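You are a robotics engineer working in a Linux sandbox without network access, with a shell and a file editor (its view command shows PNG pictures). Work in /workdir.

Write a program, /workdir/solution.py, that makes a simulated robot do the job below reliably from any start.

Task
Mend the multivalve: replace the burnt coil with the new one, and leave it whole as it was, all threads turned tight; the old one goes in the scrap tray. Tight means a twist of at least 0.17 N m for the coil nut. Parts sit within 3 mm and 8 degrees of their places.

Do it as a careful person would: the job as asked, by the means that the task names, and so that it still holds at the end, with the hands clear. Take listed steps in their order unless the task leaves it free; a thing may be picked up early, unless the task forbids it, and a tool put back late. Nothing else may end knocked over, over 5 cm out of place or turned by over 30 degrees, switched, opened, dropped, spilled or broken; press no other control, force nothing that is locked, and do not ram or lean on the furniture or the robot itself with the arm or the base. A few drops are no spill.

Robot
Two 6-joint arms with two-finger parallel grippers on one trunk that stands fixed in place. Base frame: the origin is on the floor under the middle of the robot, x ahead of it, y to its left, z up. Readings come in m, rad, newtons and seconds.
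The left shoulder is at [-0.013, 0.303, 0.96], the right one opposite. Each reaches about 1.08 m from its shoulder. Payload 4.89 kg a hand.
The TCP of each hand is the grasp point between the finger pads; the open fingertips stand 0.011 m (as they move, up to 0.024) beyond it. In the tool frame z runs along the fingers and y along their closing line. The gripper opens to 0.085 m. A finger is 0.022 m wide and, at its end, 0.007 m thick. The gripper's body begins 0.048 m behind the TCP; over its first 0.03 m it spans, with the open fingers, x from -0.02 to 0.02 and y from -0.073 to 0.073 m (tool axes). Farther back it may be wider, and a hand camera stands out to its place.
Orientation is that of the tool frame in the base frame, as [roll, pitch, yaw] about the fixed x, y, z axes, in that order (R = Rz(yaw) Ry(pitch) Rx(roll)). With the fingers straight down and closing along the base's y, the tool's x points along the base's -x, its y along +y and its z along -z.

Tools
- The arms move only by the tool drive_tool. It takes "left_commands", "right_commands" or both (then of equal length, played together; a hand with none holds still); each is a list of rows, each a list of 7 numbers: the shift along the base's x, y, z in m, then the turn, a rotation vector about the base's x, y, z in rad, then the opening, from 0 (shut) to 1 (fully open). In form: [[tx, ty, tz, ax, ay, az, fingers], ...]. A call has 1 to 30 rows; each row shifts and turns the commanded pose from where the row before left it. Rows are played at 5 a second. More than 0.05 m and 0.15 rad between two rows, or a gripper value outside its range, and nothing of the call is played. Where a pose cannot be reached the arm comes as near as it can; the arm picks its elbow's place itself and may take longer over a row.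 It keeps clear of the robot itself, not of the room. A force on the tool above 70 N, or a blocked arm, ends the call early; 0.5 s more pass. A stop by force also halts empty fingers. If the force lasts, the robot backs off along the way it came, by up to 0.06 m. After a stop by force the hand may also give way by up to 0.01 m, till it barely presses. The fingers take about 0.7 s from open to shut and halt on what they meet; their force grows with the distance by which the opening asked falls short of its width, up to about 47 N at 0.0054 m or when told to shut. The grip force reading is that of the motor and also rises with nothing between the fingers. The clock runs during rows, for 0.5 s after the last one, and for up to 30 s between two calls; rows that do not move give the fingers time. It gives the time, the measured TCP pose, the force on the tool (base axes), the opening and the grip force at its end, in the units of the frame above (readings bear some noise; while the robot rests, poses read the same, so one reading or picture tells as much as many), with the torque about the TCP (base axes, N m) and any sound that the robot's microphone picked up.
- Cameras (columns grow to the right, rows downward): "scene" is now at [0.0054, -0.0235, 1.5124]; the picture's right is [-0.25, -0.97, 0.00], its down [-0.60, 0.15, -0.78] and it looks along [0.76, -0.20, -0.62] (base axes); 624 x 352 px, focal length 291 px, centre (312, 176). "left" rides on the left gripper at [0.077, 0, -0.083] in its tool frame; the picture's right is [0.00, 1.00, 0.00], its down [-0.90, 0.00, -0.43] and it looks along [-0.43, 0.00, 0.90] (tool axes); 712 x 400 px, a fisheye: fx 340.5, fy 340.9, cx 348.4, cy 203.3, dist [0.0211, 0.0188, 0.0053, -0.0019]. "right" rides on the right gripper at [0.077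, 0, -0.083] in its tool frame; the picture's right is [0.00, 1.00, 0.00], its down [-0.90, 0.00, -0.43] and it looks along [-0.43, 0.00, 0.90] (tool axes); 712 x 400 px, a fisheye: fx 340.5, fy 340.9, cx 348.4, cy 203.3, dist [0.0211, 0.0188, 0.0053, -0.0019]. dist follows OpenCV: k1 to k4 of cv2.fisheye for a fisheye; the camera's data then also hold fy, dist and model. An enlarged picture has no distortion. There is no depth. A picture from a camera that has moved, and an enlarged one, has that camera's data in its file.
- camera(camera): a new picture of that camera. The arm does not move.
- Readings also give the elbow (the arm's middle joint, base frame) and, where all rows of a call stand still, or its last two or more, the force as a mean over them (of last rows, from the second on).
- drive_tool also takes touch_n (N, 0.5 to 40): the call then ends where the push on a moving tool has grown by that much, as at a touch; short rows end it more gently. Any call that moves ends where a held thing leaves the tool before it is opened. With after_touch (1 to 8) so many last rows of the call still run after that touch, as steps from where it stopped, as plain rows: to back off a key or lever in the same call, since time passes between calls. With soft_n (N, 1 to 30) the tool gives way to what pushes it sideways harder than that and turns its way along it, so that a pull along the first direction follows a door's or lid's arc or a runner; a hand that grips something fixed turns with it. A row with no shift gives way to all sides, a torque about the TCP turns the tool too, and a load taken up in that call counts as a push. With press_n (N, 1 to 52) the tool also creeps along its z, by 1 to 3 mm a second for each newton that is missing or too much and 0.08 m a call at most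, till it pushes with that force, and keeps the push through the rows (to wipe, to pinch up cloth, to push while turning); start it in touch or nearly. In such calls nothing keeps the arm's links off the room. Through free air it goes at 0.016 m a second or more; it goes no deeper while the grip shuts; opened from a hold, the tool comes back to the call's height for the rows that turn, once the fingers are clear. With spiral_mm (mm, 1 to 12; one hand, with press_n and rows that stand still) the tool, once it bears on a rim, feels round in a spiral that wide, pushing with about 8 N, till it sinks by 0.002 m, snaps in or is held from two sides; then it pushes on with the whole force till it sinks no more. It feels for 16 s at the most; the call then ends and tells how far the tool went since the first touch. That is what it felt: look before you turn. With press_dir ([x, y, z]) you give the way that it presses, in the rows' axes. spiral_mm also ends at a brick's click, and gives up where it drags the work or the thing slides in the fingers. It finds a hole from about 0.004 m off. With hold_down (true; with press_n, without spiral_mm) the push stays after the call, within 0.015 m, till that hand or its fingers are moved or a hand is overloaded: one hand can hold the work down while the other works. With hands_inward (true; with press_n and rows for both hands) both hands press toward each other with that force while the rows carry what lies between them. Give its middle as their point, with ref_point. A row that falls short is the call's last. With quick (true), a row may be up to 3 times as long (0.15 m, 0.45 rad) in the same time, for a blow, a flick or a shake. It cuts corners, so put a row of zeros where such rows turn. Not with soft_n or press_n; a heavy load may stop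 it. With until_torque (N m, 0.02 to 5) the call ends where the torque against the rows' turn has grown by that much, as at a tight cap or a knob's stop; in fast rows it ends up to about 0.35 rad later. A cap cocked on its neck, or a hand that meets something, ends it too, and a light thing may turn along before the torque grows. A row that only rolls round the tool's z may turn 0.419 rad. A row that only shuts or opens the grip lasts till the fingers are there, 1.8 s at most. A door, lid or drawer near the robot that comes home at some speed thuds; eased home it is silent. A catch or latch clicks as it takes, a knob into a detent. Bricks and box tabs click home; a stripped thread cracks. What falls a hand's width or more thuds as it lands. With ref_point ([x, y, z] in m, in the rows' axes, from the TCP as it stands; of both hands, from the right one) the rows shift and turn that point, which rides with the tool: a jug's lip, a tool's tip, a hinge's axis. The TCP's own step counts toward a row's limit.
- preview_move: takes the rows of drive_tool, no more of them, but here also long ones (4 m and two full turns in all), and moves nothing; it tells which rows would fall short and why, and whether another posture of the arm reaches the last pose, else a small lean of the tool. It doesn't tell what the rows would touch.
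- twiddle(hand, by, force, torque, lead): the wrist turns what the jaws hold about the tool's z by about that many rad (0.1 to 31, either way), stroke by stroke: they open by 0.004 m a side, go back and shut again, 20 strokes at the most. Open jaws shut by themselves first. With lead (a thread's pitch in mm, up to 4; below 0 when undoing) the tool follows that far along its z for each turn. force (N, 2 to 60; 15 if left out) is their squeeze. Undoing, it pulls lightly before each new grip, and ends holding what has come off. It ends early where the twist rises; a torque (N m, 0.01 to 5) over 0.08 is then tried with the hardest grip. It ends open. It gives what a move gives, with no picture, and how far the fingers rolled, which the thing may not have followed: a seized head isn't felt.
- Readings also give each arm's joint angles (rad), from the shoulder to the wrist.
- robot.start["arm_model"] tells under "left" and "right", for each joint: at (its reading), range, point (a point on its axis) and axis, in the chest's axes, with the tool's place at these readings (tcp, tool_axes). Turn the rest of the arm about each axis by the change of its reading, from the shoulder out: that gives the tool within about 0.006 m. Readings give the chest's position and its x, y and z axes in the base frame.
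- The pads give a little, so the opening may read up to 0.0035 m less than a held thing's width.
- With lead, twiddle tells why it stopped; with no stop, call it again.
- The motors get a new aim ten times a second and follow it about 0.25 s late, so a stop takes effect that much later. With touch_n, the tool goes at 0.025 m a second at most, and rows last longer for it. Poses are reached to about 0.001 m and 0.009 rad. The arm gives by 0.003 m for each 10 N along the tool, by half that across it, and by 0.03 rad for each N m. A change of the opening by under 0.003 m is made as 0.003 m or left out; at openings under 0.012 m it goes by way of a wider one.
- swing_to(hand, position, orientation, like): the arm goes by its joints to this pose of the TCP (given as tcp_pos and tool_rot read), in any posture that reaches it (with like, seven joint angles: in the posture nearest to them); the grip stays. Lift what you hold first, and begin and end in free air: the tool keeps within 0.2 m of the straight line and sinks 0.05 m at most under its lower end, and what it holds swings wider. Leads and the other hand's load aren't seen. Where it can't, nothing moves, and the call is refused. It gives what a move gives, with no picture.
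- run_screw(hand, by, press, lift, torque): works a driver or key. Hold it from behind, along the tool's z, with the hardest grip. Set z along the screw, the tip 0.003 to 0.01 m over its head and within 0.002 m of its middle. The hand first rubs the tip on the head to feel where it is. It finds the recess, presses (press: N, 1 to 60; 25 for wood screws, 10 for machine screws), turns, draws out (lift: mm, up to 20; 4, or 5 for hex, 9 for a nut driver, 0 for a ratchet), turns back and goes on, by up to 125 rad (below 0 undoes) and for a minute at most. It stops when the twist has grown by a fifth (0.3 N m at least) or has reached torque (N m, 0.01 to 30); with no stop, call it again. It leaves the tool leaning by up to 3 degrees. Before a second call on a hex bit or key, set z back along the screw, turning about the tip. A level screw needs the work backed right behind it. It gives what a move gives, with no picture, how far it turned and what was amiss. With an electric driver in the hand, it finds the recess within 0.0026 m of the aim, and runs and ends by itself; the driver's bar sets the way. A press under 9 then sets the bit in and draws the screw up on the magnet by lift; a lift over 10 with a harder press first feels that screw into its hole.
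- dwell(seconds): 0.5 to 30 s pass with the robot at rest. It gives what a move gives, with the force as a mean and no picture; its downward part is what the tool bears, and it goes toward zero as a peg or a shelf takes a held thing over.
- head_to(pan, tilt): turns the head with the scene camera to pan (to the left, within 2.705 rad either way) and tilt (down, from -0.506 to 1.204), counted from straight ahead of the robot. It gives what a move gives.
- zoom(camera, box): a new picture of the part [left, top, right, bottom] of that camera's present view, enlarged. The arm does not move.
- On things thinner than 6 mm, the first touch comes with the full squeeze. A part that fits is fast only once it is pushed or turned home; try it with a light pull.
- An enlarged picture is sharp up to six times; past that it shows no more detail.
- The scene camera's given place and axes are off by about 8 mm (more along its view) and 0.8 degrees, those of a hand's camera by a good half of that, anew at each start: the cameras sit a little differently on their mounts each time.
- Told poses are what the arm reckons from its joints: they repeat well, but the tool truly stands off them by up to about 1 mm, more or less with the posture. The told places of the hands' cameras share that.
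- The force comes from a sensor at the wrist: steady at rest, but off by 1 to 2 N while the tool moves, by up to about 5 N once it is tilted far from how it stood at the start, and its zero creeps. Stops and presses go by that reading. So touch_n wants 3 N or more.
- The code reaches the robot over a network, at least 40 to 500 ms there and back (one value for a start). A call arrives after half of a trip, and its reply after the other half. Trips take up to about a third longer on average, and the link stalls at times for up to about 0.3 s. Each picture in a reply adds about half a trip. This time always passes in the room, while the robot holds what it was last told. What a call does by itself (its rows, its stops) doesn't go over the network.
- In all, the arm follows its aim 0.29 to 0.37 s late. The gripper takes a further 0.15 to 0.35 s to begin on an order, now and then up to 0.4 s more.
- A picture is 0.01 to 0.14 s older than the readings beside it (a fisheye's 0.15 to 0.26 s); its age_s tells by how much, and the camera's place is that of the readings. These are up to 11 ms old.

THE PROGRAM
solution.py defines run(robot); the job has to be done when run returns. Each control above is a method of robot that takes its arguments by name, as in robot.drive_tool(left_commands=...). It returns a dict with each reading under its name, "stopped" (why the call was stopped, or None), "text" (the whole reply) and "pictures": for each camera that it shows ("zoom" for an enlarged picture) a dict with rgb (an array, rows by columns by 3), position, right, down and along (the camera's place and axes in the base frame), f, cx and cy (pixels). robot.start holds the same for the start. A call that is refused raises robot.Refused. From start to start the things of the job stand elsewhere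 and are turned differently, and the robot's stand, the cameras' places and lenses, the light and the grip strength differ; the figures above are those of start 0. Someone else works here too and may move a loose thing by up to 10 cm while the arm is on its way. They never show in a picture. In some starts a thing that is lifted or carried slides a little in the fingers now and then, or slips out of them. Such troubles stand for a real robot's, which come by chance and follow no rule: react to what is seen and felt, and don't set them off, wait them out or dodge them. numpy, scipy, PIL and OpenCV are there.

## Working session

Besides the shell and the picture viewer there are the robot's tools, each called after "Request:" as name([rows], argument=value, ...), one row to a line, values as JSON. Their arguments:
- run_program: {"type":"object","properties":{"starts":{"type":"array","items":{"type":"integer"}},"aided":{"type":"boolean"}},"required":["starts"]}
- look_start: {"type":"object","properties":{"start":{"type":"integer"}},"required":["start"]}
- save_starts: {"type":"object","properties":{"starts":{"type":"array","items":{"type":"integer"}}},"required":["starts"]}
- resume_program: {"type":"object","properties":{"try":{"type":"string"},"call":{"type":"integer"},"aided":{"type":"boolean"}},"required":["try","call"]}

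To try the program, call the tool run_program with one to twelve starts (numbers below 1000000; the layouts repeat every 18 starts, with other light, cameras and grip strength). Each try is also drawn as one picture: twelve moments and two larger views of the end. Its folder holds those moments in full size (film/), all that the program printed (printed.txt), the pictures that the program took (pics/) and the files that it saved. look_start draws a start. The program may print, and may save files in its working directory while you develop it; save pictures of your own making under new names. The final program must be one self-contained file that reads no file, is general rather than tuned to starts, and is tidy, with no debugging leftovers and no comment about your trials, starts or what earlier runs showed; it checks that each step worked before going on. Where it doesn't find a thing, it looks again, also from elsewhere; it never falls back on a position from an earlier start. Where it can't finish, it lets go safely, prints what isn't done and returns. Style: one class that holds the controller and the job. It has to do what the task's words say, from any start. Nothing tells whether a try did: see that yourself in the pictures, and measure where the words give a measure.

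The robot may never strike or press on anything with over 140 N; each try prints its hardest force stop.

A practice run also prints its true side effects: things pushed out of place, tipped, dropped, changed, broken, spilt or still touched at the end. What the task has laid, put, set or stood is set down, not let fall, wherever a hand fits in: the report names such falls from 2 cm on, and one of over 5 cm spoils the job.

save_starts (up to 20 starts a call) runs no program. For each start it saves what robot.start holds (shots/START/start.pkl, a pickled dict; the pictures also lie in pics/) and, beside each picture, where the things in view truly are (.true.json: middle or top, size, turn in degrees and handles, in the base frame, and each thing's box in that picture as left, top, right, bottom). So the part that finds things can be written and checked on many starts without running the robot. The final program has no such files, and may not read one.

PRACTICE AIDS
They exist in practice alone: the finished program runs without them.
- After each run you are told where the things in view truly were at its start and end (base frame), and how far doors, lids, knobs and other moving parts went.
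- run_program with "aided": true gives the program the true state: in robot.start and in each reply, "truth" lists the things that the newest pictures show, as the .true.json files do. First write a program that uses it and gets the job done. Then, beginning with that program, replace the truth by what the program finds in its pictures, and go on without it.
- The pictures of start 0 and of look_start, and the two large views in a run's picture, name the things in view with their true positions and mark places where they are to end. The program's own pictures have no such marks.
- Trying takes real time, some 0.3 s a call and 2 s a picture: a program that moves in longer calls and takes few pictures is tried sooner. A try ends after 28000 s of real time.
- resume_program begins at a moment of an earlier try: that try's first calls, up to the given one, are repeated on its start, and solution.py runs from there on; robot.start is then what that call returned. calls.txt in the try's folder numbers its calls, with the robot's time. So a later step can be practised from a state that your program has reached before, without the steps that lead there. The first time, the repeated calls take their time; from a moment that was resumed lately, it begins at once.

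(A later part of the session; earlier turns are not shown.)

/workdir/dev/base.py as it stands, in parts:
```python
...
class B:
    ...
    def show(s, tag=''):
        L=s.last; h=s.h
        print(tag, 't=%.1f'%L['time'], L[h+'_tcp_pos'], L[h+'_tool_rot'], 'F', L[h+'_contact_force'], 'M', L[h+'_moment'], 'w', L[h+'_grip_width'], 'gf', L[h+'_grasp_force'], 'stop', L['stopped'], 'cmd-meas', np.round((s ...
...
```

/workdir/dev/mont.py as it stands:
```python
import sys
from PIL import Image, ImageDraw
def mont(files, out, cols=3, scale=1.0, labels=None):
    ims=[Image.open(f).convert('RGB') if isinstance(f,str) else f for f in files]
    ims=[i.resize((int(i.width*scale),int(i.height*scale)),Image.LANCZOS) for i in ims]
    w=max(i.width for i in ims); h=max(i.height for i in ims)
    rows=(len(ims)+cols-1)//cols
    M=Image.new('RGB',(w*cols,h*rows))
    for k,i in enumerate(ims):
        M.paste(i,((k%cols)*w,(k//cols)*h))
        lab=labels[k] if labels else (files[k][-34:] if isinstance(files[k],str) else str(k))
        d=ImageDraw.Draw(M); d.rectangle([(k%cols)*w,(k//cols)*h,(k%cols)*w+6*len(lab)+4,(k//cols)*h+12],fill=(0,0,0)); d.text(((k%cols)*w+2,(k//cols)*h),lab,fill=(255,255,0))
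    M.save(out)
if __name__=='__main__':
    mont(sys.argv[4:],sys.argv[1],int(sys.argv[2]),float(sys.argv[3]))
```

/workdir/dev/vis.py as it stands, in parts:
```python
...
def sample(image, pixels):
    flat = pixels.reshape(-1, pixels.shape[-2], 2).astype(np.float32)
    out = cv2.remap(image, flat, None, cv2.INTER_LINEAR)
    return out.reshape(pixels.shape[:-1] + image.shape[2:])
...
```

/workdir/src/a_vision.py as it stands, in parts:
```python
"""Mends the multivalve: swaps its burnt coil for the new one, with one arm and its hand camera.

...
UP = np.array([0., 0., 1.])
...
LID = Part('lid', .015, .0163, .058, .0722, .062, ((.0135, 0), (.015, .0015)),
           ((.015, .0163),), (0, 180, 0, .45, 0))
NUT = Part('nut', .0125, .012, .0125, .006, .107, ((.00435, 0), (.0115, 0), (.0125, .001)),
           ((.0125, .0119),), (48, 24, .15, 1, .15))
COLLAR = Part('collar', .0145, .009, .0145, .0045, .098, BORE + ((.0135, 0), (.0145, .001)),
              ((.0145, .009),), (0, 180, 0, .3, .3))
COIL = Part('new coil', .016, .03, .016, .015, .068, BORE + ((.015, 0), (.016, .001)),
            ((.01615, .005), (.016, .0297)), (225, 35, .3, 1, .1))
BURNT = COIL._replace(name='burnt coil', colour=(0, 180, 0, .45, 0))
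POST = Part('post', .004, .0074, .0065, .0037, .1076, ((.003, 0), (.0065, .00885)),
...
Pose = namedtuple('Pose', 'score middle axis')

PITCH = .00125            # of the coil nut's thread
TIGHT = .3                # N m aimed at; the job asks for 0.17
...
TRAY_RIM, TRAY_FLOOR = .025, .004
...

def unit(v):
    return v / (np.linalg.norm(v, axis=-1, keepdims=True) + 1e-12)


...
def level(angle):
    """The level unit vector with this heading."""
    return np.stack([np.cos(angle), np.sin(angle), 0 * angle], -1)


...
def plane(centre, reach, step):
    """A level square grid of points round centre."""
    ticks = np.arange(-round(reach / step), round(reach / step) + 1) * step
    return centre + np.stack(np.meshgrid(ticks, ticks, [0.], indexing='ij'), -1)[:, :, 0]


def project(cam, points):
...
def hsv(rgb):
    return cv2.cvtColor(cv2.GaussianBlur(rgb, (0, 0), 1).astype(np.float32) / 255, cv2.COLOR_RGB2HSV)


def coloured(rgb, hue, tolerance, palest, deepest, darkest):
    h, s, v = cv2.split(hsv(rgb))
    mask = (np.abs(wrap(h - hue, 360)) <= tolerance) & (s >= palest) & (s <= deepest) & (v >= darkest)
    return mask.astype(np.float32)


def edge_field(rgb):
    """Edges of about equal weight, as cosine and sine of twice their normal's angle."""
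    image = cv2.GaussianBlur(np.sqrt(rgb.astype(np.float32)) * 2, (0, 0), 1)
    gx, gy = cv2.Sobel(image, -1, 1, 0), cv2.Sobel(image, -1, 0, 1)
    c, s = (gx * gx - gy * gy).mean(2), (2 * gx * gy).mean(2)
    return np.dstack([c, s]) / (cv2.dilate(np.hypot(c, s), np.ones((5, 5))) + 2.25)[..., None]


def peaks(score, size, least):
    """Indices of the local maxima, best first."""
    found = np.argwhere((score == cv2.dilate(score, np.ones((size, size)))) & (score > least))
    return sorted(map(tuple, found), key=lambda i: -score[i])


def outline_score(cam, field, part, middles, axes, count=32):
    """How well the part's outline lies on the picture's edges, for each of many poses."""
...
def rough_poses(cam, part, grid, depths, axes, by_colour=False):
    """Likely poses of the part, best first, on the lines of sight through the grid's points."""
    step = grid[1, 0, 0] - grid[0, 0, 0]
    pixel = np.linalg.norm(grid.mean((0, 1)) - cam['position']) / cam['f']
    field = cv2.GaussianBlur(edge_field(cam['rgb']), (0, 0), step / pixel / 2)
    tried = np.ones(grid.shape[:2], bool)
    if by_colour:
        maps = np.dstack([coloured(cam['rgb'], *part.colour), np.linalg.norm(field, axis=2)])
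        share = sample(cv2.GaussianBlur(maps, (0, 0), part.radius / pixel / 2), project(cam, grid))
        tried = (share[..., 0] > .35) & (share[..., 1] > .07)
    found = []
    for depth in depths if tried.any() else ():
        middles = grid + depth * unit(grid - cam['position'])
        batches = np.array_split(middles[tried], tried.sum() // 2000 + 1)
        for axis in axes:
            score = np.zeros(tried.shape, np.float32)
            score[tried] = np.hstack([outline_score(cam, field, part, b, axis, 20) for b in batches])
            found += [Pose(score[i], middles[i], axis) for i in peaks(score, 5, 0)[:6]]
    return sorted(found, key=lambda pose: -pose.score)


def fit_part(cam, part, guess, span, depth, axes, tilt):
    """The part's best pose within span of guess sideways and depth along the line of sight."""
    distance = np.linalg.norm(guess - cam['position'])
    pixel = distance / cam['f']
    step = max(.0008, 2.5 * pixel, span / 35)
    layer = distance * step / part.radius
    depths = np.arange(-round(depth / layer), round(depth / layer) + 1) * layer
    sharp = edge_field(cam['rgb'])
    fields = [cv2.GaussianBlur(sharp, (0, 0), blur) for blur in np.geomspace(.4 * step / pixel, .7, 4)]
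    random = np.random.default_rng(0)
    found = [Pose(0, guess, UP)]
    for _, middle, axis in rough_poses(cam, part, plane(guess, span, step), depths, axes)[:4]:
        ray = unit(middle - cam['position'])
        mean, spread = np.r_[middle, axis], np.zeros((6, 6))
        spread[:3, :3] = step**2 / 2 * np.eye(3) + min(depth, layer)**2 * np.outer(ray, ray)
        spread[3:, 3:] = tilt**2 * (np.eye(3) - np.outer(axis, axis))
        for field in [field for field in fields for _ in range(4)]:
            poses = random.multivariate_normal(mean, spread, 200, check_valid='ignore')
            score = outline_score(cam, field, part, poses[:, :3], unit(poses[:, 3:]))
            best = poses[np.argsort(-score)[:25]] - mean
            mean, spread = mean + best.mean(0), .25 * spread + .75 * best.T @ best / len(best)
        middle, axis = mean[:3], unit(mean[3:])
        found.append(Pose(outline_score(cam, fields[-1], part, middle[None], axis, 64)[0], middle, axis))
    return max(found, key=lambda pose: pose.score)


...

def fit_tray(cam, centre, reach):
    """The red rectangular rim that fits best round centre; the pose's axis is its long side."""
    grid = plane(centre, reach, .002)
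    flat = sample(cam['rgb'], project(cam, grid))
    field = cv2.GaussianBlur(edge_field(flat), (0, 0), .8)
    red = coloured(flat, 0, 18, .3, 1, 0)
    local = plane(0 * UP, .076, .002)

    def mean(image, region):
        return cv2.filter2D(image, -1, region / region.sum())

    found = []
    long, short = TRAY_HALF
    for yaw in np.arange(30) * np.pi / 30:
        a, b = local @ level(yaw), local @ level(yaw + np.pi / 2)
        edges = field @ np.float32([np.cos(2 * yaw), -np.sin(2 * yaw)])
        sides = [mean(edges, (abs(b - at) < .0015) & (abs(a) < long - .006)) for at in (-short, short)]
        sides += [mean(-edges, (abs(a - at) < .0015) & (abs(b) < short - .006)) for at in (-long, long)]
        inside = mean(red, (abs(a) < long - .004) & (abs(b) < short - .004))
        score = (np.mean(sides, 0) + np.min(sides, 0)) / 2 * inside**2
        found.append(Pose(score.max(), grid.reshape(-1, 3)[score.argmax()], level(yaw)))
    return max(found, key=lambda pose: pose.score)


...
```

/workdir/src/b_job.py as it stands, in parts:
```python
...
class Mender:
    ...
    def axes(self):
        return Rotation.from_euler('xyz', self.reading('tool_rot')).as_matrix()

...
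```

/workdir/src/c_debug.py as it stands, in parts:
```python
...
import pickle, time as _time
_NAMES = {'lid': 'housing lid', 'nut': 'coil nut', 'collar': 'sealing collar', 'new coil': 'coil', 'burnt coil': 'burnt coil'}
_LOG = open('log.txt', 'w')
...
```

View /workdir/runs/013_start2/film.png

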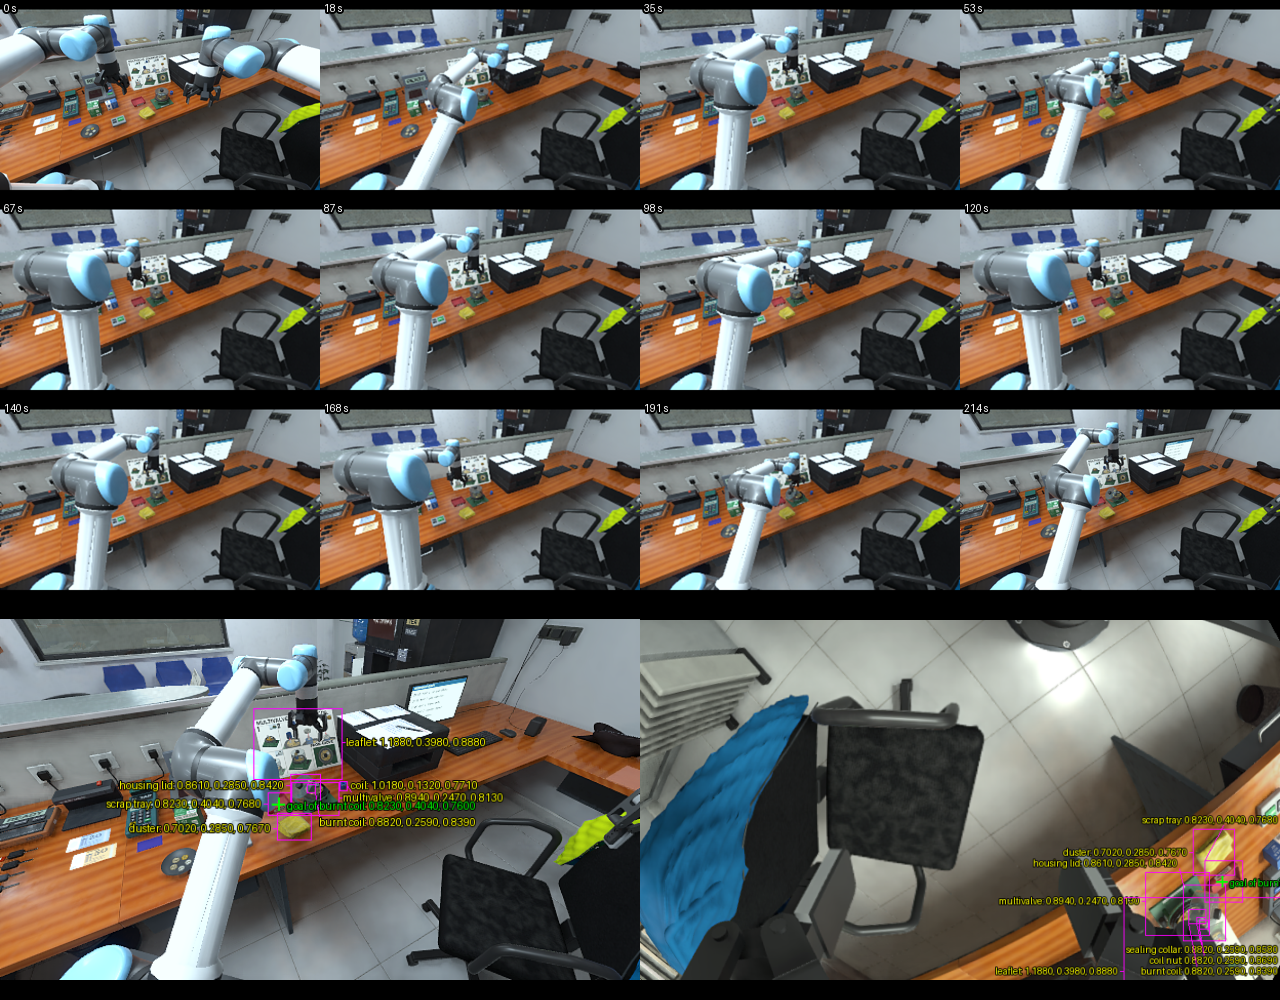

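```bash
cd /workdir; cat > dev/show.py <<'E'
"""python3 dev/show.py out.png cols size run:n run:n ...  (draws fit in green, truth in red)"""
import sys, pickle, cv2, numpy as np
exec(open('/workdir/src/a_vision.py').read())
PARTS={p.name:p for p in (LID,NUT,COLLAR,COIL,BURNT)}
NAMES={'lid': 'housing lid', 'nut': 'coil nut', 'collar': 'sealing collar', 'new coil': 'coil', 'burnt coil': 'burnt coil'}
def load(run,n):
    d=pickle.load(open('/workdir/runs/%s/see%03d.pkl'%(run,int(n)),'rb'))
    d['rgb']=cv2.imdecode(d['jpg'],1)[:,:,::-1].copy()
    return d
def ring(im,cam,mid,axis,part,col):
    a=unit(np.cross(axis,[.3,.9,.1])); b=np.cross(axis,a); t=np.arange(40)*np.pi/20
    for s in (1,-1):
        p=project(cam,mid+s*axis*part.height/2+part.radius*(np.cos(t)[:,None]*a+np.sin(t)[:,None]*b))
        for q in p: cv2.circle(im,(int(np.clip(q[0],-9999,9999)),int(np.clip(q[1],-9999,9999))),1,col,-1)
if __name__=='__main__':
    out,cols,size=sys.argv[1],int(sys.argv[2]),int(sys.argv[3]); tiles=[]
    for a in sys.argv[4:]:
        run,ns=a.split(':')
        for n in ns.split(','):
            d=load(run,n); im=d['rgb'][:,:,::-1].copy()
            if d['part'] in PARTS and d.get('fit'): ring(im,d,d['fit'][1],d['fit'][2],PARTS[d['part']],(0,255,0))
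            im=cv2.resize(im,(size,size*im.shape[0]//im.shape[1]),interpolation=cv2.INTER_AREA)
            cv2.putText(im,'%s#%s %s %.2f'%(run,n,d['part'],d['fit'][0] if d.get('fit') else 0),(3,14),0,.45,(0,255,255),1); tiles.append(im)
    h=max(t.shape[0] for t in tiles); tiles=[np.pad(t,((0,h-t.shape[0]),(0,0),(0,0))) for t in tiles]
    while len(tiles)%cols: tiles.append(tiles[0]*0)
    cv2.imwrite(out,np.vstack([np.hstack(tiles[i:i+cols]) for i in range(0,len(tiles),cols)]))
E
python3 dev/show.py /tmp/a.png 3 420 013_start2:1 013_start0:1 013_start6:1; grep -h 'see#[1-6] ' runs/013_start[03456]/log.txt | cut -c1-140
```

```text
    see#1 lid 0.46 [815.8 -318.1 894.9] d [-14.2 1.9 0.7] ax [0.000 0.000 1.000] ERR [5.8 3.9 -1.1] tilt 0 yaw -87.0 0.3s
    see#2 lid 0.52 [814.6 -317.4 896.5] d [-1.2 0.6 1.5] ax [0.000 0.000 1.000] ERR [4.6 4.6 0.5] tilt 0 yaw -87.0 0.2s
    see#3 lid 0.51 [815.0 -318.7 896.0] d [-0.8 -0.7 1.1] ax [0.000 0.000 1.000] ERR [5.0 3.3 0.0] tilt 0 yaw -87.0 0.3s
    see#4 lid 0.48 [813.8 -326.4 894.5] d [-2.0 -8.3 -0.4] ax [0.000 0.000 1.000] ERR [3.8 -4.4 -1.5] tilt 0 yaw -87.0 0.4s
    see#5 lid 0.55 [806.7 -318.1 894.1] d [-9.1 -0.0 -0.8] ax [0.000 0.000 1.000] ERR [-3.3 3.9 -1.9] tilt 0 yaw -87.0 0.3s
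    see#6 lid 0.46 [815.0 -318.2 894.2] d [-0.7 -0.2 -0.7] ax [0.000 0.000 1.000] ERR [5.0 3.8 -1.8] tilt 0 yaw -87.0 0.3s
    see#1 lid 0.48 [812.0 -303.6 903.8] d [-18.0 -3.6 9.6] ax [0.000 0.000 1.000] ERR [1.0 2.4 -0.2] tilt 0 yaw -84.0 0.4s
    see#2 lid 0.54 [810.2 -303.3 905.7] d [-1.7 0.3 1.9] ax [0.000 0.000 1.000] ERR [-0.8 2.7 1.7] tilt 0 yaw -84.0 0.2s
    see#3 lid 0.53 [811.3 -304.4 904.9] d [-0.7 -0.9 1.1] ax [0.000 0.000 1.000] ERR [0.3 1.6 0.9] tilt 0 yaw -84.0 0.2s
    see#4 lid 0.46 [814.1 -305.9 902.7] d [2.2 -2.3 -1.1] ax [0.000 0.000 1.000] ERR [3.1 0.1 -1.3] tilt 0 yaw -84.0 0.3s
    see#5 lid 0.61 [809.0 -306.5 902.6] d [-3.0 -3.0 -1.3] ax [0.000 0.000 1.000] ERR [-2.0 -0.5 -1.4] tilt 0 yaw -84.0 0.3s
    see#6 lid 0.44 [811.2 -303.5 902.8] d [-0.7 0.0 -1.0] ax [0.000 0.000 1.000] ERR [0.2 2.5 -1.2] tilt 0 yaw -84.0 0.3s
    see#1 lid 0.46 [816.3 256.9 885.3] d [-3.7 6.9 -8.9] ax [0.000 0.000 1.000] ERR [0.3 0.9 0.3] tilt 0 yaw -46.0 0.3s
    see#2 lid 0.53 [815.7 257.7 886.7] d [-0.6 0.8 1.4] ax [0.000 0.000 1.000] ERR [-0.3 1.7 1.7] tilt 0 yaw -46.0 0.2s
    see#3 lid 0.48 [816.2 256.9 884.5] d [-0.1 -0.0 -0.7] ax [0.000 0.000 1.000] ERR [0.2 0.9 -0.5] tilt 0 yaw -46.0 0.2s
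    see#4 lid 0.47 [817.3 254.8 885.6] d [1.0 -2.1 0.3] ax [0.000 0.000 1.000] ERR [1.3 -1.2 0.6] tilt 0 yaw -46.0 0.3s
    see#5 lid 0.45 [815.1 256.9 885.5] d [-1.2 -0.0 0.2] ax [0.000 0.000 1.000] ERR [-0.9 0.9 0.5] tilt 0 yaw -46.0 0.3s
    see#6 lid 0.40 [817.3 257.3 885.4] d [0.9 0.4 0.1] ax [0.000 0.000 1.000] ERR [1.3 1.3 0.4] tilt 0 yaw -46.0 0.3s
    see#1 lid 0.46 [766.7 369.5 903.7] d [-13.3 -0.5 9.5] ax [0.000 0.000 1.000] ERR [1.7 -3.5 0.7] tilt 0 yaw -48.0 0.4s
    see#2 lid 0.51 [765.6 369.4 904.7] d [-1.1 -0.1 0.9] ax [0.000 0.000 1.000] ERR [0.6 -3.6 1.7] tilt 0 yaw -48.0 0.3s
    see#3 lid 0.34 [766.4 368.7 903.8] d [-0.3 -0.7 0.0] ax [0.000 0.000 1.000] ERR [1.4 -4.3 0.8] tilt 0 yaw -48.0 0.3s
    see#4 lid 0.40 [761.8 370.5 903.1] d [-4.8 1.0 -0.6] ax [0.000 0.000 1.000] ERR [-3.2 -2.5 0.1] tilt 0 yaw -48.0 0.3s
    see#5 lid 0.41 [766.9 375.1 903.0] d [0.3 5.7 -0.7] ax [0.000 0.000 1.000] ERR [1.9 2.1 -0.0] tilt 0 yaw -48.0 0.3s
    see#6 lid 0.44 [767.0 370.2 903.0] d [0.4 0.8 -0.7] ax [0.000 0.000 1.000] ERR [2.0 -2.8 0.0] tilt 0 yaw -48.0 0.3s
    see#1 lid 0.47 [889.7 285.2 893.9] d [-10.3 -4.8 -0.3] ax [0.000 0.000 1.000] ERR [-4.3 4.2 6.9] tilt 0 yaw -41.0 0.3s
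    see#2 lid 0.52 [889.9 286.0 893.3] d [0.1 0.8 -0.6] ax [0.000 0.000 1.000] ERR [-4.1 5.0 6.3] tilt 0 yaw -41.0 0.2s
    see#3 lid 0.50 [889.8 285.2 892.5] d [0.0 -0.0 -1.4] ax [0.000 0.000 1.000] ERR [-4.2 4.2 5.5] tilt 0 yaw -41.0 0.2s
    see#4 lid 0.46 [897.0 283.6 893.5] d [7.2 -1.6 -0.5] ax [0.000 0.000 1.000] ERR [3.0 2.6 6.5] tilt 0 yaw -41.0 0.4s
    see#5 lid 0.46 [890.5 279.1 893.2] d [0.8 -6.1 -0.8] ax [0.000 0.000 1.000] ERR [-3.5 -1.9 6.2] tilt 0 yaw -41.0 0.3s
    see#6 lid 0.44 [890.8 285.0 893.1] d [1.1 -0.2 -0.8] ax [0.000 0.000 1.000] ERR [-3.2 4.0 6.1] tilt 0 yaw -41.0 0.3s
```

View /tmp/a.png

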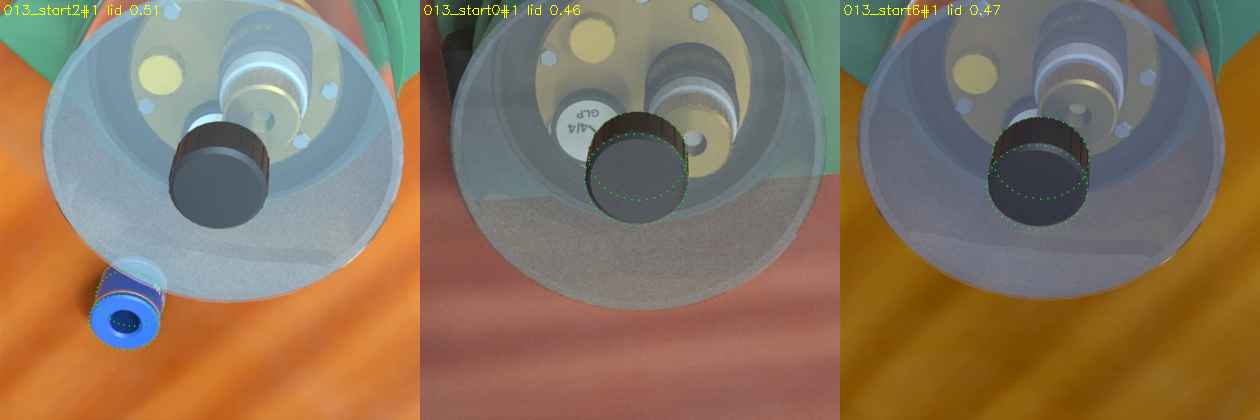

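```bash
cd /workdir; awk '/^SCRAP/,0' runs/013_start3/log.txt | grep -v '^      ' | cut -c1-150 | head -30; echo ------; awk '/^SCRAP/,/^FIT new/' runs/013_start4/log.txt | cut -c1-170 | tail -32; echo -----; tail -22 runs/013_start6/log.txt | cut -c1-170; grep -h tray runs/013_start[056]/log.txt
```

```text
SCRAP  t=262
PLAN_GRASP burnt coil t=262
  yaw-heading 0.00 lean 0.00
    see#24 burnt coil 0.46 [810.0 -289.4 850.7] d [0.4 0.1 -0.2] ax [0.002 -0.000 1.000] ERR [0.0 -0.4 -1.3] tilt 0 yaw -84.0 0.4s
GRASP burnt coil t=269
    tray 0.41 [879.5 -108.0 792.9] ERR [-0.5 -1.0]
    see#25 burnt coil 0.48 [878.9 -108.1 830.1] d [-0.3 -0.1 0.3] ax [0.004 0.003 1.000] ERR [-0.1 -0.1 -1.9] tilt 0 yaw -71.0 0.3s
LOWER  t=292
  short -0.2
RELEASE  t=298
    see#26 burnt coil 0.52 [879.5 -108.0 786.4] d [-0.0 0.0 -0.6] ax [0.004 -0.001 1.000] ERR [0.5 0.0 -1.6] tilt 0 yaw -71.0 0.3s
    tray 0.39 [973.5 -90.0 792.9] ERR [93.5 17.0]
  !! scrap Retry('it does not stand inside the tray')
SCRAP  t=306
PLAN_GRASP burnt coil t=306
  yaw-heading 0.00 lean 0.00
    see#27 burnt coil 0.51 [879.4 -107.7 786.6] d [-0.1 0.2 0.2] ax [0.004 0.000 1.000] ERR [0.4 0.3 -1.4] tilt 0 yaw -71.0 0.4s
GRASP burnt coil t=312
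    tray 0.43 [875.5 -110.0 792.9] ERR [-4.5 -3.0]
    see#28 burnt coil 0.47 [875.6 -109.3 829.6] d [0.3 0.2 -0.2] ax [0.015 -0.004 1.000] ERR [0.6 -0.3 -2.4] tilt 1 yaw -72.0 0.3s
LOWER  t=332
  short 0.6
RELEASE  t=337
    see#29 burnt coil 0.53 [875.5 -109.5 786.4] d [-0.0 -0.1 -0.3] ax [0.005 -0.002 1.000] ERR [0.5 0.5 -1.6] tilt 0 yaw -71.0 0.3s
    tray 0.37 [975.5 -90.0 792.9] ERR [95.5 17.0]
  !! scrap Retry('it does not stand inside the tray')
SCRAP  t=345
PLAN_GRASP burnt coil t=345
  yaw-heading 0.00 lean 0.00
    see#30 burnt coil 0.51 [875.4 -109.5 786.7] d [-0.2 -0.0 0.3] ax [0.004 -0.002 1.000] ERR [0.4 0.5 -1.3] tilt 0 yaw -71.0 0.4s
------
      277.8 n11 [-0.1 0.1 -41.2] at [804.6 268.3 852.8] [-0.023 -0.000] F [-1.1 0.6 0.5] Mz 0.02 w 48.2 g 0 {'touch_n': 5}
      279.1 n2 [-0.2 -0.0 -0.4] at [804.4 268.6 851.7] [-0.023 -0.000] F [-0.8 0.9 0.6] Mz 0.01 w 48.2 g 0 
      280.4 n2 [0.0 -0.3 0.7] at [804.7 268.7 852.5] [-0.028 0.002] F [-0.7 0.2 0.1] Mz 0.02 w 48.2 g 0 
      282.1 n2 [0.0 0.0 0.0] at [804.7 268.7 852.5] [-0.028 0.002] F [-0.5 0.3 0.5] Mz 0.01 w 31.7 g 44 
      285.4 n12 [0.0 0.0 25.0] at [804.7 268.1 878.1] [-0.028 0.002] F [-0.9 0.0 -1.6] Mz 0.00 w 31.7 g 44 
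      287.4 n6 [0.0 0.0 36.7] at [804.6 268.2 914.6] [-0.028 0.002] F [-1.1 0.4 -1.1] Mz 0.02 w 31.7 g 44 
      289.0 n3 [0.0 0.0 35.3] at [804.5 268.1 949.8] [-0.028 0.002] F [-0.9 0.6 -1.1] Mz 0.00 w 31.7 g 44 
      291.5 n8 [-27.1 191.1 0.1] at [777.4 458.8 949.6] [0.245 -0.002] F [-1.2 -0.1 -0.8] Mz 0.01 w 31.7 g 44 
      292.8 n2 [0.0 0.4 0.3] at [777.3 458.7 949.6] [0.245 0.000] F [-0.8 -0.3 -0.6] Mz 0.02 w 31.7 g 43 
    tray 0.38 [742.3 448.0 774.9] ERR [-7.7 -7.0]
      296.6 n10 [-34.7 -10.8 0.0] at [742.9 448.6 949.7] [-0.561 0.002] F [-0.7 0.7 -0.8] Mz 0.01 w 31.7 g 44 
      298.5 n5 [-0.3 -0.7 -117.9] at [742.3 448.0 832.0] [-0.566 0.000] F [-0.9 0.7 -0.3] Mz 0.02 w 31.7 g 44 
    see#24 burnt coil 0.52 [742.3 448.0 812.4] d [0.3 -0.1 0.3] ax [0.003 -0.001 1.000] ERR [0.3 0.0 -0.6] tilt 0 yaw -77.0 0.3s
      300.4 n2 [0.0 -0.0 -8.5] at [742.5 448.0 823.7] [-0.566 -0.000] F [-1.0 0.2 0.0] Mz 0.03 w 31.7 g 43 
LOWER  t=300
      302.4 n6 [0.0 0.0 -29.0] at [742.8 448.0 794.9] [-0.566 -0.002] F [-1.6 0.2 -0.5] Mz 0.01 w 31.7 g 44 {'touch_n': 5}
      STOP stopped in row 8 (left hand): the force on the tool changed by as much as was asked; the commanded pose now li 
      306.0 n9 [-0.3 0.0 -13.2] at [742.5 447.8 788.4] [-0.566 -0.000] F [-1.3 -0.4 -0.2] Mz 0.03 w 31.7 g 44 {'touch_n': 4}
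  short -0.3
RELEASE  t=306
      307.9 n2 [0.0 0.0 0.0] at [742.5 447.8 788.4] [-0.566 -0.000] F [-1.8 -0.2 -0.1] Mz 0.03 w 44.3 g 0 
      310.2 n7 [0.0 0.0 40.0] at [742.3 447.8 828.4] [-0.566 -0.000] F [-1.0 0.8 0.1] Mz 0.00 w 44.3 g 0 
    see#25 burnt coil 0.59 [740.0 444.8 768.8] d [-2.5 -3.0 0.0] ax [0.001 0.000 1.000] ERR [0.0 -0.2 -1.2] tilt 0 yaw -77.0 0.3s
      313.0 n6 [0.0 0.0 121.5] at [742.1 447.6 949.6] [-0.566 0.000] F [-0.9 -0.4 -0.7] Mz 0.00 w 44.3 g 0 
      315.9 n10 [29.4 7.5 0.3] at [771.2 456.2 949.7] [0.241 -0.002] F [-0.8 0.7 0.5] Mz 0.01 w 44.3 g 0 
      317.2 n2 [0.3 -1.1 0.2] at [771.9 454.3 949.8] [0.241 -0.002] F [-1.5 0.4 0.6] Mz 0.01 w 44.3 g 0 
    tray 0.30 [746.3 452.0 774.9] ERR [-0.7 0.0]
      319.7 n5 [0.0 0.0 100.1] at [772.0 454.4 1050.1] [0.241 -0.002] F [-1.2 0.2 0.6] Mz 0.00 w 44.3 g 0 
      324.3 n19 [-37.6 22.6 -0.2] at [734.7 477.3 1050.0] [1.840 0.004] F [-1.4 0.1 0.4] Mz 0.01 w 44.3 g 0 
      325.6 n2 [-0.3 -0.3 -0.1] at [733.6 476.7 1049.9] [1.840 0.004] F [-0.6 0.6 0.4] Mz 0.01 w 44.3 g 0 
    tray 0.37 [748.3 450.0 774.9] ERR [1.3 -2.0]
FIT new coil t=326
-----
      425.8 n2 [0.0 0.0 0.0] at [881.0 293.2 875.7] [0.004 0.005] F [0.8 -0.1 1.0] Mz 0.02 w 40.8 g 0 
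      428.0 n7 [0.0 0.0 40.0] at [881.1 293.0 915.5] [0.004 0.007] F [0.4 0.0 0.0] Mz -0.02 w 40.8 g 0 
    see#35 collar 0.56 [880.9 293.0 854.3] d [0.1 -0.4 0.3] ax [0.001 -0.001 1.000] ERR [-0.1 1.0 -0.7] tilt 0 yaw -52.0 0.3s
FIT nut t=428
PLAN_GRASP nut t=428
  yaw-heading 0.01 lean 0.00
      430.6 n6 [-107.7 -86.4 0.0] at [773.3 206.2 915.8] [-0.100 -0.002] F [0.9 0.4 0.3] Mz -0.01 w 40.8 g 0 
      432.4 n5 [0.1 0.4 -97.9] at [773.5 207.6 817.7] [-0.109 0.003] F [0.9 0.4 0.9] Mz 0.00 w 40.8 g 0 
      433.7 n2 [-0.1 -1.0 0.2] at [773.4 205.6 817.8] [-0.100 -0.005] F [0.6 0.4 0.8] Mz -0.01 w 40.8 g 0 
    see#36 nut 0.09 [838.1 229.5 701.8] d [64.7 22.9 -56.3] ax [-0.012 -0.242 0.970] ERR [-23.9 63.5 -57.2] tilt 0 yaw -110.0 0.3s
SEARCH nut t=434
      436.4 n6 [0.0 0.0 133.8] at [773.3 205.7 951.4] [-0.100 -0.005] F [0.7 0.4 0.0] Mz -0.01 w 40.8 g 0 
      437.6 n2 [29.9 -2.3 0.2] at [802.7 203.6 951.9] [-0.114 0.004] F [0.3 0.2 0.6] Mz -0.02 w 40.8 g 0 
      438.8 n2 [0.5 -0.2 -0.3] at [803.5 203.7 952.0] [-0.108 -0.000] F [0.2 0.5 0.6] Mz 0.00 w 40.8 g 0 
    see#37 nut 0.49 [1808.0 -433.9 -166.6] d [876.2 -515.7 -971.8] ax [0.522 0.852 0.022] ERR [946.0 -599.9 -925.6] tilt 0 yaw -110.0 0.6s
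PLAN_GRASP nut t=439
  !! plan_grasp RuntimeError('the place is out of reach')
  !! fit RuntimeError('the place is out of reach')
WITHDRAW  t=439
      446.8 n2 [0.0 0.0 0.0] at [803.5 203.7 952.0] [-0.108 -0.000] F [-0.2 0.2 0.8] Mz -0.01 w 52.8 g 0 
      449.0 n7 [0.0 0.0 30.0] at [803.1 203.8 981.5] [-0.108 0.000] F [0.5 0.2 0.5] Mz -0.03 w 52.8 g 0 {'touch_n': 10}
      453.4 n4 [0.4 -0.1 90.1] at [803.6 203.8 1071.5] [-0.108 -0.000] F [0.7 -0.1 0.2] Mz -0.03 w 52.8 g 0 {'touch_n': 20}
    tray 0.45 [886.8 -139.8 787.8] ERR [-3.2 -12.8]
    tray 0.44 [886.8 -129.8 787.8] ERR [-3.2 -2.8]
    tray 0.54 [886.8 -129.8 787.8] ERR [-3.2 -2.8]
    tray 0.40 [886.8 -129.8 787.8] ERR [-3.2 -2.8]
    tray 0.47 [702.7 570.6 793.2] ERR [-2.3 -4.4]
    tray 0.45 [702.7 570.6 793.2] ERR [-2.3 -4.4]
    tray 0.48 [704.7 574.6 793.2] ERR [-0.3 -0.4]
    tray 0.42 [704.7 574.6 793.2] ERR [-0.3 -0.4]
    tray 0.40 [809.3 471.7 776.6] ERR [-0.7 -2.3]
    tray 0.49 [809.3 469.7 776.6] ERR [-0.7 -4.3]
    tray 0.51 [811.3 473.7 776.6] ERR [1.3 -0.3]
    tray 0.40 [811.3 473.7 776.6] ERR [1.3 -0.3]
```

```bash
cd /workdir; ls runs/013_start3/pics | grep -v zoom | grep -v json | tr '\n' ' '; echo; ls runs/013_start4/pics | grep -v zoom | grep -v json| tr '\n' ' '; echo; ls runs/013_start6/pics | grep -v json | tail -4; ls runs/013_start6/pics | head; du -sh runs/013_start6 runs; df -h /workdir | tail -1
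```

```text
000_left.png 000_right.png 000_scene.png 005_right.png 009_right.png 014_right.png 019_right.png 024_right.png 029_right.png 203_right.png 221_right.png 235_right.png 252_right.png 269_right.png 285_right.png 301_right.png 317_right.png 332_right.png 348_right.png 364_right.png 380_right.png 394_right.png 410_right.png 
000_left.png 000_right.png 000_scene.png 005_left.png 008_left.png 012_left.png 017_left.png 023_left.png 027_left.png 194_left.png 209_left.png 213_left.png 
287_zoom.png
292_zoom.png
296_left.png
297_zoom.png
000_left.json
000_left.png
000_right.json
000_right.png
000_scene.json
000_scene.png
004_left.json
004_left.png
005_zoom.json
005_zoom.png
34M	runs/013_start6
594M	runs
/dev/vda        252G  2.1G   80G   3% /
```

```bash
cd /workdir; python3 dev/mont.py /tmp/a.png 2 1 runs/013_start3/pics/221_right.png runs/013_start4/pics/194_left.png runs/013_start6/pics/296_left.png runs/013_start3/pics/009_right.png; cat runs/013_start6/pics/296_left.json | head -c 900; ls runs/013_start6/pics | grep true | head -3
```

```text
{"position": [0.7275, 0.2116, 1.0343], "right": [0.1071, 0.9942, -0.0048], "down": [0.8983, -0.0948, 0.429], "along": [0.4261, -0.0503, -0.9033], "f": 340.5, "cx": 348.4, "cy": 203.3, "fy": 340.9, "dist": [0.0211, 0.0188, 0.0053, -0.0019], "model": "fisheye", "age_s": 0.225}
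```

View /tmp/a.png

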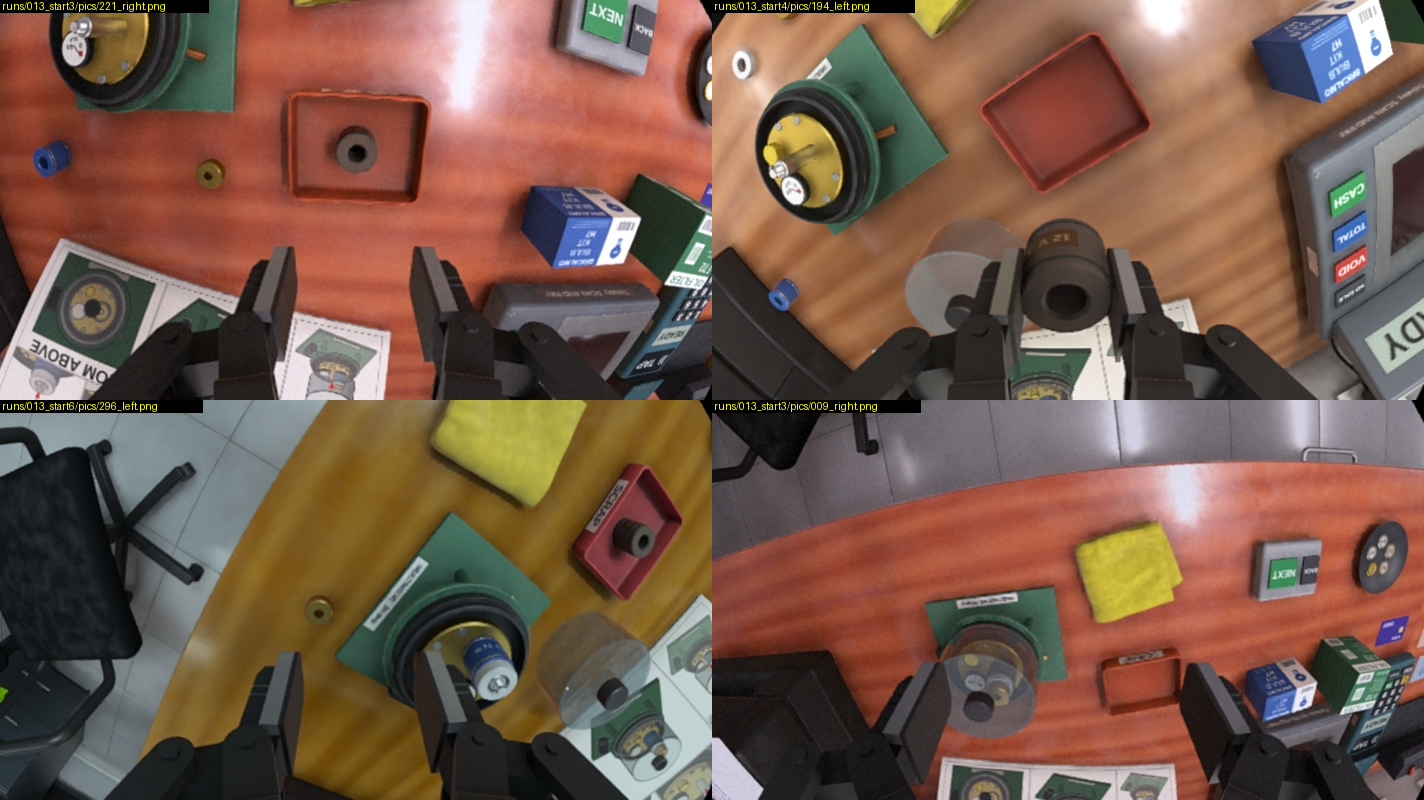

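```bash
cd /workdir; ls runs | tr '\n' ' '; cat dev/t8.py | head -50; python3 - <<'E'
import pickle,glob,numpy as np
d=pickle.load(open(glob.glob('runs/011_start*/w0.pkl')[0],'rb'))
print(type(d), d.keys() if isinstance(d,dict) else [type(x) for x in d])
for f in sorted(glob.glob('runs/013_start6/see*.pkl'))[17:]:
    d=pickle.load(open(f,'rb')); t=d['truth'].get('coil nut')
    print(f[-10:],d['part'],t and (t['centre'],t['yaw']))
E
```

```text
002_start0 003_start1 004_start1 005_start1 006_start1 007_start1 008_start1 009_start1 010_start1 011_start0 011_start1 011_start11 011_start13 011_start14 011_start17 011_start2 011_start3 011_start4 011_start5 011_start6 011_start9 012_start1 013_start0 013_start2 013_start3 013_start4 013_start5 013_start6 import sys; sys.path.insert(0,'src')
from a_vision import *
import pickle,truth,time
for i in [0,1,2,3,4,5,6,9,11,13,14,17]:
    s=truth.start(i); T=truth.truth(i); c=np.array(T['housing lid']['centre']); desk=c[2]-0.102; c0=c*FLAT+desk*UP
    v=valve_places(s['pictures']['scene'],np.array([.6,0,.765]),.8)
    out=[]; o2=[]; t=time.time()
    for k in (0,1,3,4,5):
        p=pickle.load(open(f'runs/011_start{i}/w{k}.pkl','rb'))
        TT={**T,**{t['name']:t for t in p['truth']}}
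        tr=np.array(TT['scrap']['top']); co=np.array(TT['coil']['centre'])
        f=fit_tray(p,c0+TRAY_RIM*UP,0.36)
        out.append('%.2f(%d)'%(f.score,apart(f.middle,tr)*1e3))
        r=rough_poses(p,COIL,plane(c0+.015*UP,.45,.002),[0],[UP],True)
        o2.append('%.2f(%d)'%(r[0].score,apart(r[0].middle,co)*1e3) if r else '-')
        w=[x for x in r if apart(x.middle,co)>0.03]
        if w: o2[-1]+='/%.2f'%w[0].score
    print(i,int(apart(v[0],c)*1e3),'tray',*out,'coil',*o2,'%.1f'%(time.time()-t))
<class 'dict'> dict_keys(['position', 'right', 'down', 'along', 'f', 'cx', 'cy', 'fy', 'dist', 'model', 'age_s', 'rgb', 'tcp', 'R', 'truth', 'width'])
see018.pkl nut ([0.773, 0.206, 0.801], -104.0)
see019.pkl nut ([0.774, 0.206, 0.759], -103.0)
see020.pkl collar ([0.774, 0.206, 0.759], -103.0)
see021.pkl collar ([0.774, 0.206, 0.759], -103.0)
see022.pkl collar ([0.774, 0.206, 0.759], -103.0)
see023.pkl burnt coil ([0.774, 0.206, 0.759], -103.0)
see024.pkl burnt coil ([0.774, 0.206, 0.759], -103.0)
see025.pkl burnt coil ([0.774, 0.206, 0.759], -103.0)
see026.pkl new coil ([0.774, 0.206, 0.759], -103.0)
see027.pkl new coil ([0.774, 0.206, 0.759], -103.0)
see028.pkl new coil ([0.774, 0.206, 0.759], -103.0)
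see029.pkl new coil ([0.774, 0.206, 0.759], -103.0)
see030.pkl new coil ([0.774, 0.206, 0.759], -103.0)
see031.pkl new coil ([0.774, 0.206, 0.759], -103.0)
see032.pkl new coil ([0.774, 0.206, 0.759], -103.0)
see033.pkl collar ([0.774, 0.206, 0.759], -103.0)
see034.pkl collar ([0.774, 0.206, 0.759], -103.0)
see035.pkl collar ([0.774, 0.206, 0.759], -103.0)
see036.pkl nut ([0.862, 0.166, 0.759], -110.0)
see037.pkl nut ([0.862, 0.166, 0.759], -110.0)
```

```bash
cd /workdir; cat > dev/colstat.py <<'E'
import sys,glob; sys.path.insert(0,'dev')
from show import *
from collections import defaultdict
R=defaultdict(list)
for f in sorted(glob.glob('runs/0[1-9][0-9]_start*/see*.pkl')):
    run=f.split('/')[1]
    if run<sys.argv[1]: continue
    d=load(run,f[-7:-4])
    if d['part'] not in PARTS or not d.get('fit'): continue
    t=d['truth'].get(NAMES[d['part']]); part=PARTS[d['part']]
    if not t or t['tilt']>10: continue
    c=np.array(t['centre'])+(.032*UP if part==LID else 0)
    s,m,a=d['fit']
    if np.linalg.norm(m-c)>.012: continue
    around=m+.75*part.radius*level(np.arange(24)*np.pi/12)
    H=sample(hsv(d['rgb']),project(d,around[None]))[0]
    share=sample(coloured(d['rgb'],*part.colour),project(d,around[None])).mean()
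    blue=sample(coloured(d['rgb'],*COIL.colour),project(d,around[None])).mean()
    R[d['part']].append([*np.median(H,0),share,blue,s])
np.set_printoptions(precision=2,suppress=True,linewidth=150)
for k,v in R.items():
    print(k,len(v),' h s v share blue score'); print(np.percentile(v,[0,5,50,95,100],axis=0))
E
python3 dev/colstat.py 012
```

```text
lid 66  h s v share blue score
[[  0.66   0.01   0.17   0.81   0.     0.34]
 [ 14.81   0.03   0.19   1.     0.     0.4 ]
 [209.4    0.08   0.27   1.     0.     0.47]
 [252.     0.2    0.4    1.     0.     0.53]
 [330.     0.25   0.55   1.     0.     0.61]]
nut 105  h s v share blue score
[[34.04  0.39  0.29  0.71  0.    0.46]
 [34.88  0.43  0.44  0.83  0.    0.48]
 [43.56  0.6   0.62  1.    0.    0.55]
 [51.54  0.72  0.97  1.    0.    0.6 ]
 [53.24  0.74  1.    1.    0.    0.62]]
collar 33  h s v share blue score
[[ 16.46   0.02   0.45   0.88   0.     0.47]
 [ 19.37   0.02   0.48   0.91   0.     0.48]
 [151.93   0.04   0.85   1.     0.     0.54]
 [283.2    0.18   0.96   1.     0.     0.61]
 [289.8    0.19   0.99   1.     0.     0.63]]
burnt coil 36  h s v share blue score
[[ 11.27   0.12   0.18   0.41   0.     0.41]
 [ 17.08   0.15   0.2    0.67   0.     0.43]
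 [ 18.58   0.32   0.26   1.     0.     0.5 ]
 [ 24.86   0.42   0.38   1.     0.     0.54]
 [238.55   0.48   0.39   1.     0.     0.59]]
new coil 23  h s v share blue score
[[216.16   0.34   0.28   0.58   0.58   0.45]
 [216.49   0.45   0.29   0.6    0.6    0.46]
 [222.75   0.56   0.44   0.83   0.83   0.54]
 [231.81   0.66   0.59   0.92   0.92   0.62]
 [233.15   0.69   0.66   0.96   0.96   0.63]]
```

```bash
cd /workdir; python3 - <<'E'
p='src/a_vision.py'; s=open(p).read()
s=s.replace("((.01615, .005), (.016, .0297)), (225, 35, .3, 1, .1))","((.01615, .005), (.016, .0297)), (225, 35, .27, 1, .1))")
s=s.replace("colour=(0, 180, 0, .45, 0))","colour=(0, 180, 0, .6, 0))")
s=s.replace("""    field = cv2.GaussianBlur(edge_field(cam['rgb']), (0, 0), step / pixel / 2)
""","""    field = edge_field(cam['rgb']) * np.atleast_3d(cam.get('clear', 1))
    field = cv2.GaussianBlur(field.astype(np.float32), (0, 0), step / pixel / 2)
""")
s=s.replace("""        found.append(Pose(outline_score(cam, fields[-1], part, middle[None], axis, 64)[0], middle, axis))
    return max(found, key=lambda pose: pose.score)
""","""        if abs((middle - guess)[2] / ray[2]) < depth + .012 and has_colour(cam, part, middle):
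            score = outline_score(cam, fields[-1], part, middle[None], axis, 64)[0]
            found.append(Pose(score, middle, axis if axis[2] > 0 else -axis))
    return max(found, key=lambda pose: pose.score)
""")
s=s.replace("""def fit_part(cam""","""def has_colour(cam, part, middle):
    \"\"\"Whether what is seen there has the part's colour, and is blue only if that is the new coil.\"\"\"
    pixels = project(cam, middle + .75 * part.radius * level(np.arange(24) * np.pi / 12)[None])
    own, blue = (sample(coloured(cam['rgb'], *p.colour), pixels).mean() > .4 for p in (part, COIL))
    return own and blue == (part == COIL)


def fit_part(cam""")
a=s.index("def fit_tray"); b=s.index("    local = plane(0 * UP, .076, .002)")
s=s[:a]+'''def fit_tray(cams, centre, reach):
    """The red rectangular rim, with its floor below, that fits all the pictures best round centre."""
    grid = plane(centre, reach, .002)
    field, red, weight = 0, 0, 0
    for cam in cams:
        for depth in (0, TRAY_RIM - TRAY_FLOOR / 2):
            pixels = project(cam, grid - depth * UP)
            flat, clear = sample(cam['rgb'], pixels), sample(cam['clear'], pixels)
            field += cv2.GaussianBlur(edge_field(flat) * clear[..., None], (0, 0), .8)
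            red += coloured(flat, 0, 18, .3, 1, 0) * clear
            weight += clear
    field, red = field / np.maximum(weight, len(cams) + 1)[..., None], red / (weight + .01)
'''+s[b:]
s=s.replace("""def peaks(""",'''def past_fingers(cam, tcp, axes, width):
    """1 where the picture shows the room, 0 on the hand's own fingers and on its border."""
    clear = np.zeros(cam['rgb'].shape[:2], np.float32)
    clear[6:-6, 6:-6] = 1
    for side in (-1, 1):
        corners = (FINGER + (0, width / 2, 0)) * (1, side, 1)
        pixels = project(cam, tcp + np.vstack([corners, corners * (-1, 1, 1)]) @ axes.T)
        cv2.fillConvexPoly(clear, cv2.convexHull(pixels.astype(np.int32)), 0)
    return clear


def peaks(''')
s=s.replace("""

def unit(v):""","""# Corners of one finger's outline in the tool frame, with the gripper shut.
FINGER = np.array([(.013, -.002, .027), (.013, .01, .027), (.014, -.002, -.02),
                   (.016, .02, -.012), (.024, .05, -.055), (.02, -.002, -.055)])


def unit(v):""",1)
open(p,'w').write(s)
E
cat > dev/t9.py <<'E'
import sys; sys.path.insert(0,'src'); sys.path.insert(0,'dev')
from a_vision import *
import pickle,json
def fromjson(f,w):
    c=json.load(open(f+'.json')); c={k:(np.array(v) if isinstance(v,list) else v) for k,v in c.items()}; c['rgb']=cv2.imread(f+'.png')[:,:,::-1].copy()
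    M=np.array([[0,1,0],[-.9026,0,-.4305],[-.4305,0,.9026]]).T
    R=np.array([c['right'],c['down'],c['along']]).T@M.T
    c.update(R=R,tcp=c['position']-R@[.077,0,-.083],width=w); return c
if __name__=='__main__':
  P=[fromjson('runs/013_start3/pics/221_right',.044),fromjson('runs/013_start4/pics/194_left',.0317),fromjson('runs/013_start3/pics/009_right',.085),pickle.load(open('runs/011_start0/w0.pkl','rb'))]
  T=[(p['rgb']*(.5+.5*past_fingers(p,p['tcp'],p['R'],p['width']))[...,None]+(1-past_fingers(p,p['tcp'],p['R'],p['width']))[...,None]*[0,60,0])[:,:,::-1] for p in P]
  cv2.imwrite('/tmp/a.png',np.vstack([np.hstack(T[:2]),np.hstack(T[2:])]))
E
python3 dev/t9.py
```

```text
[ WARN:0@0.307] global loadsave.cpp:1063 imwrite_ Unsupported depth image for selected encoder is fallbacked to CV_8U.
```

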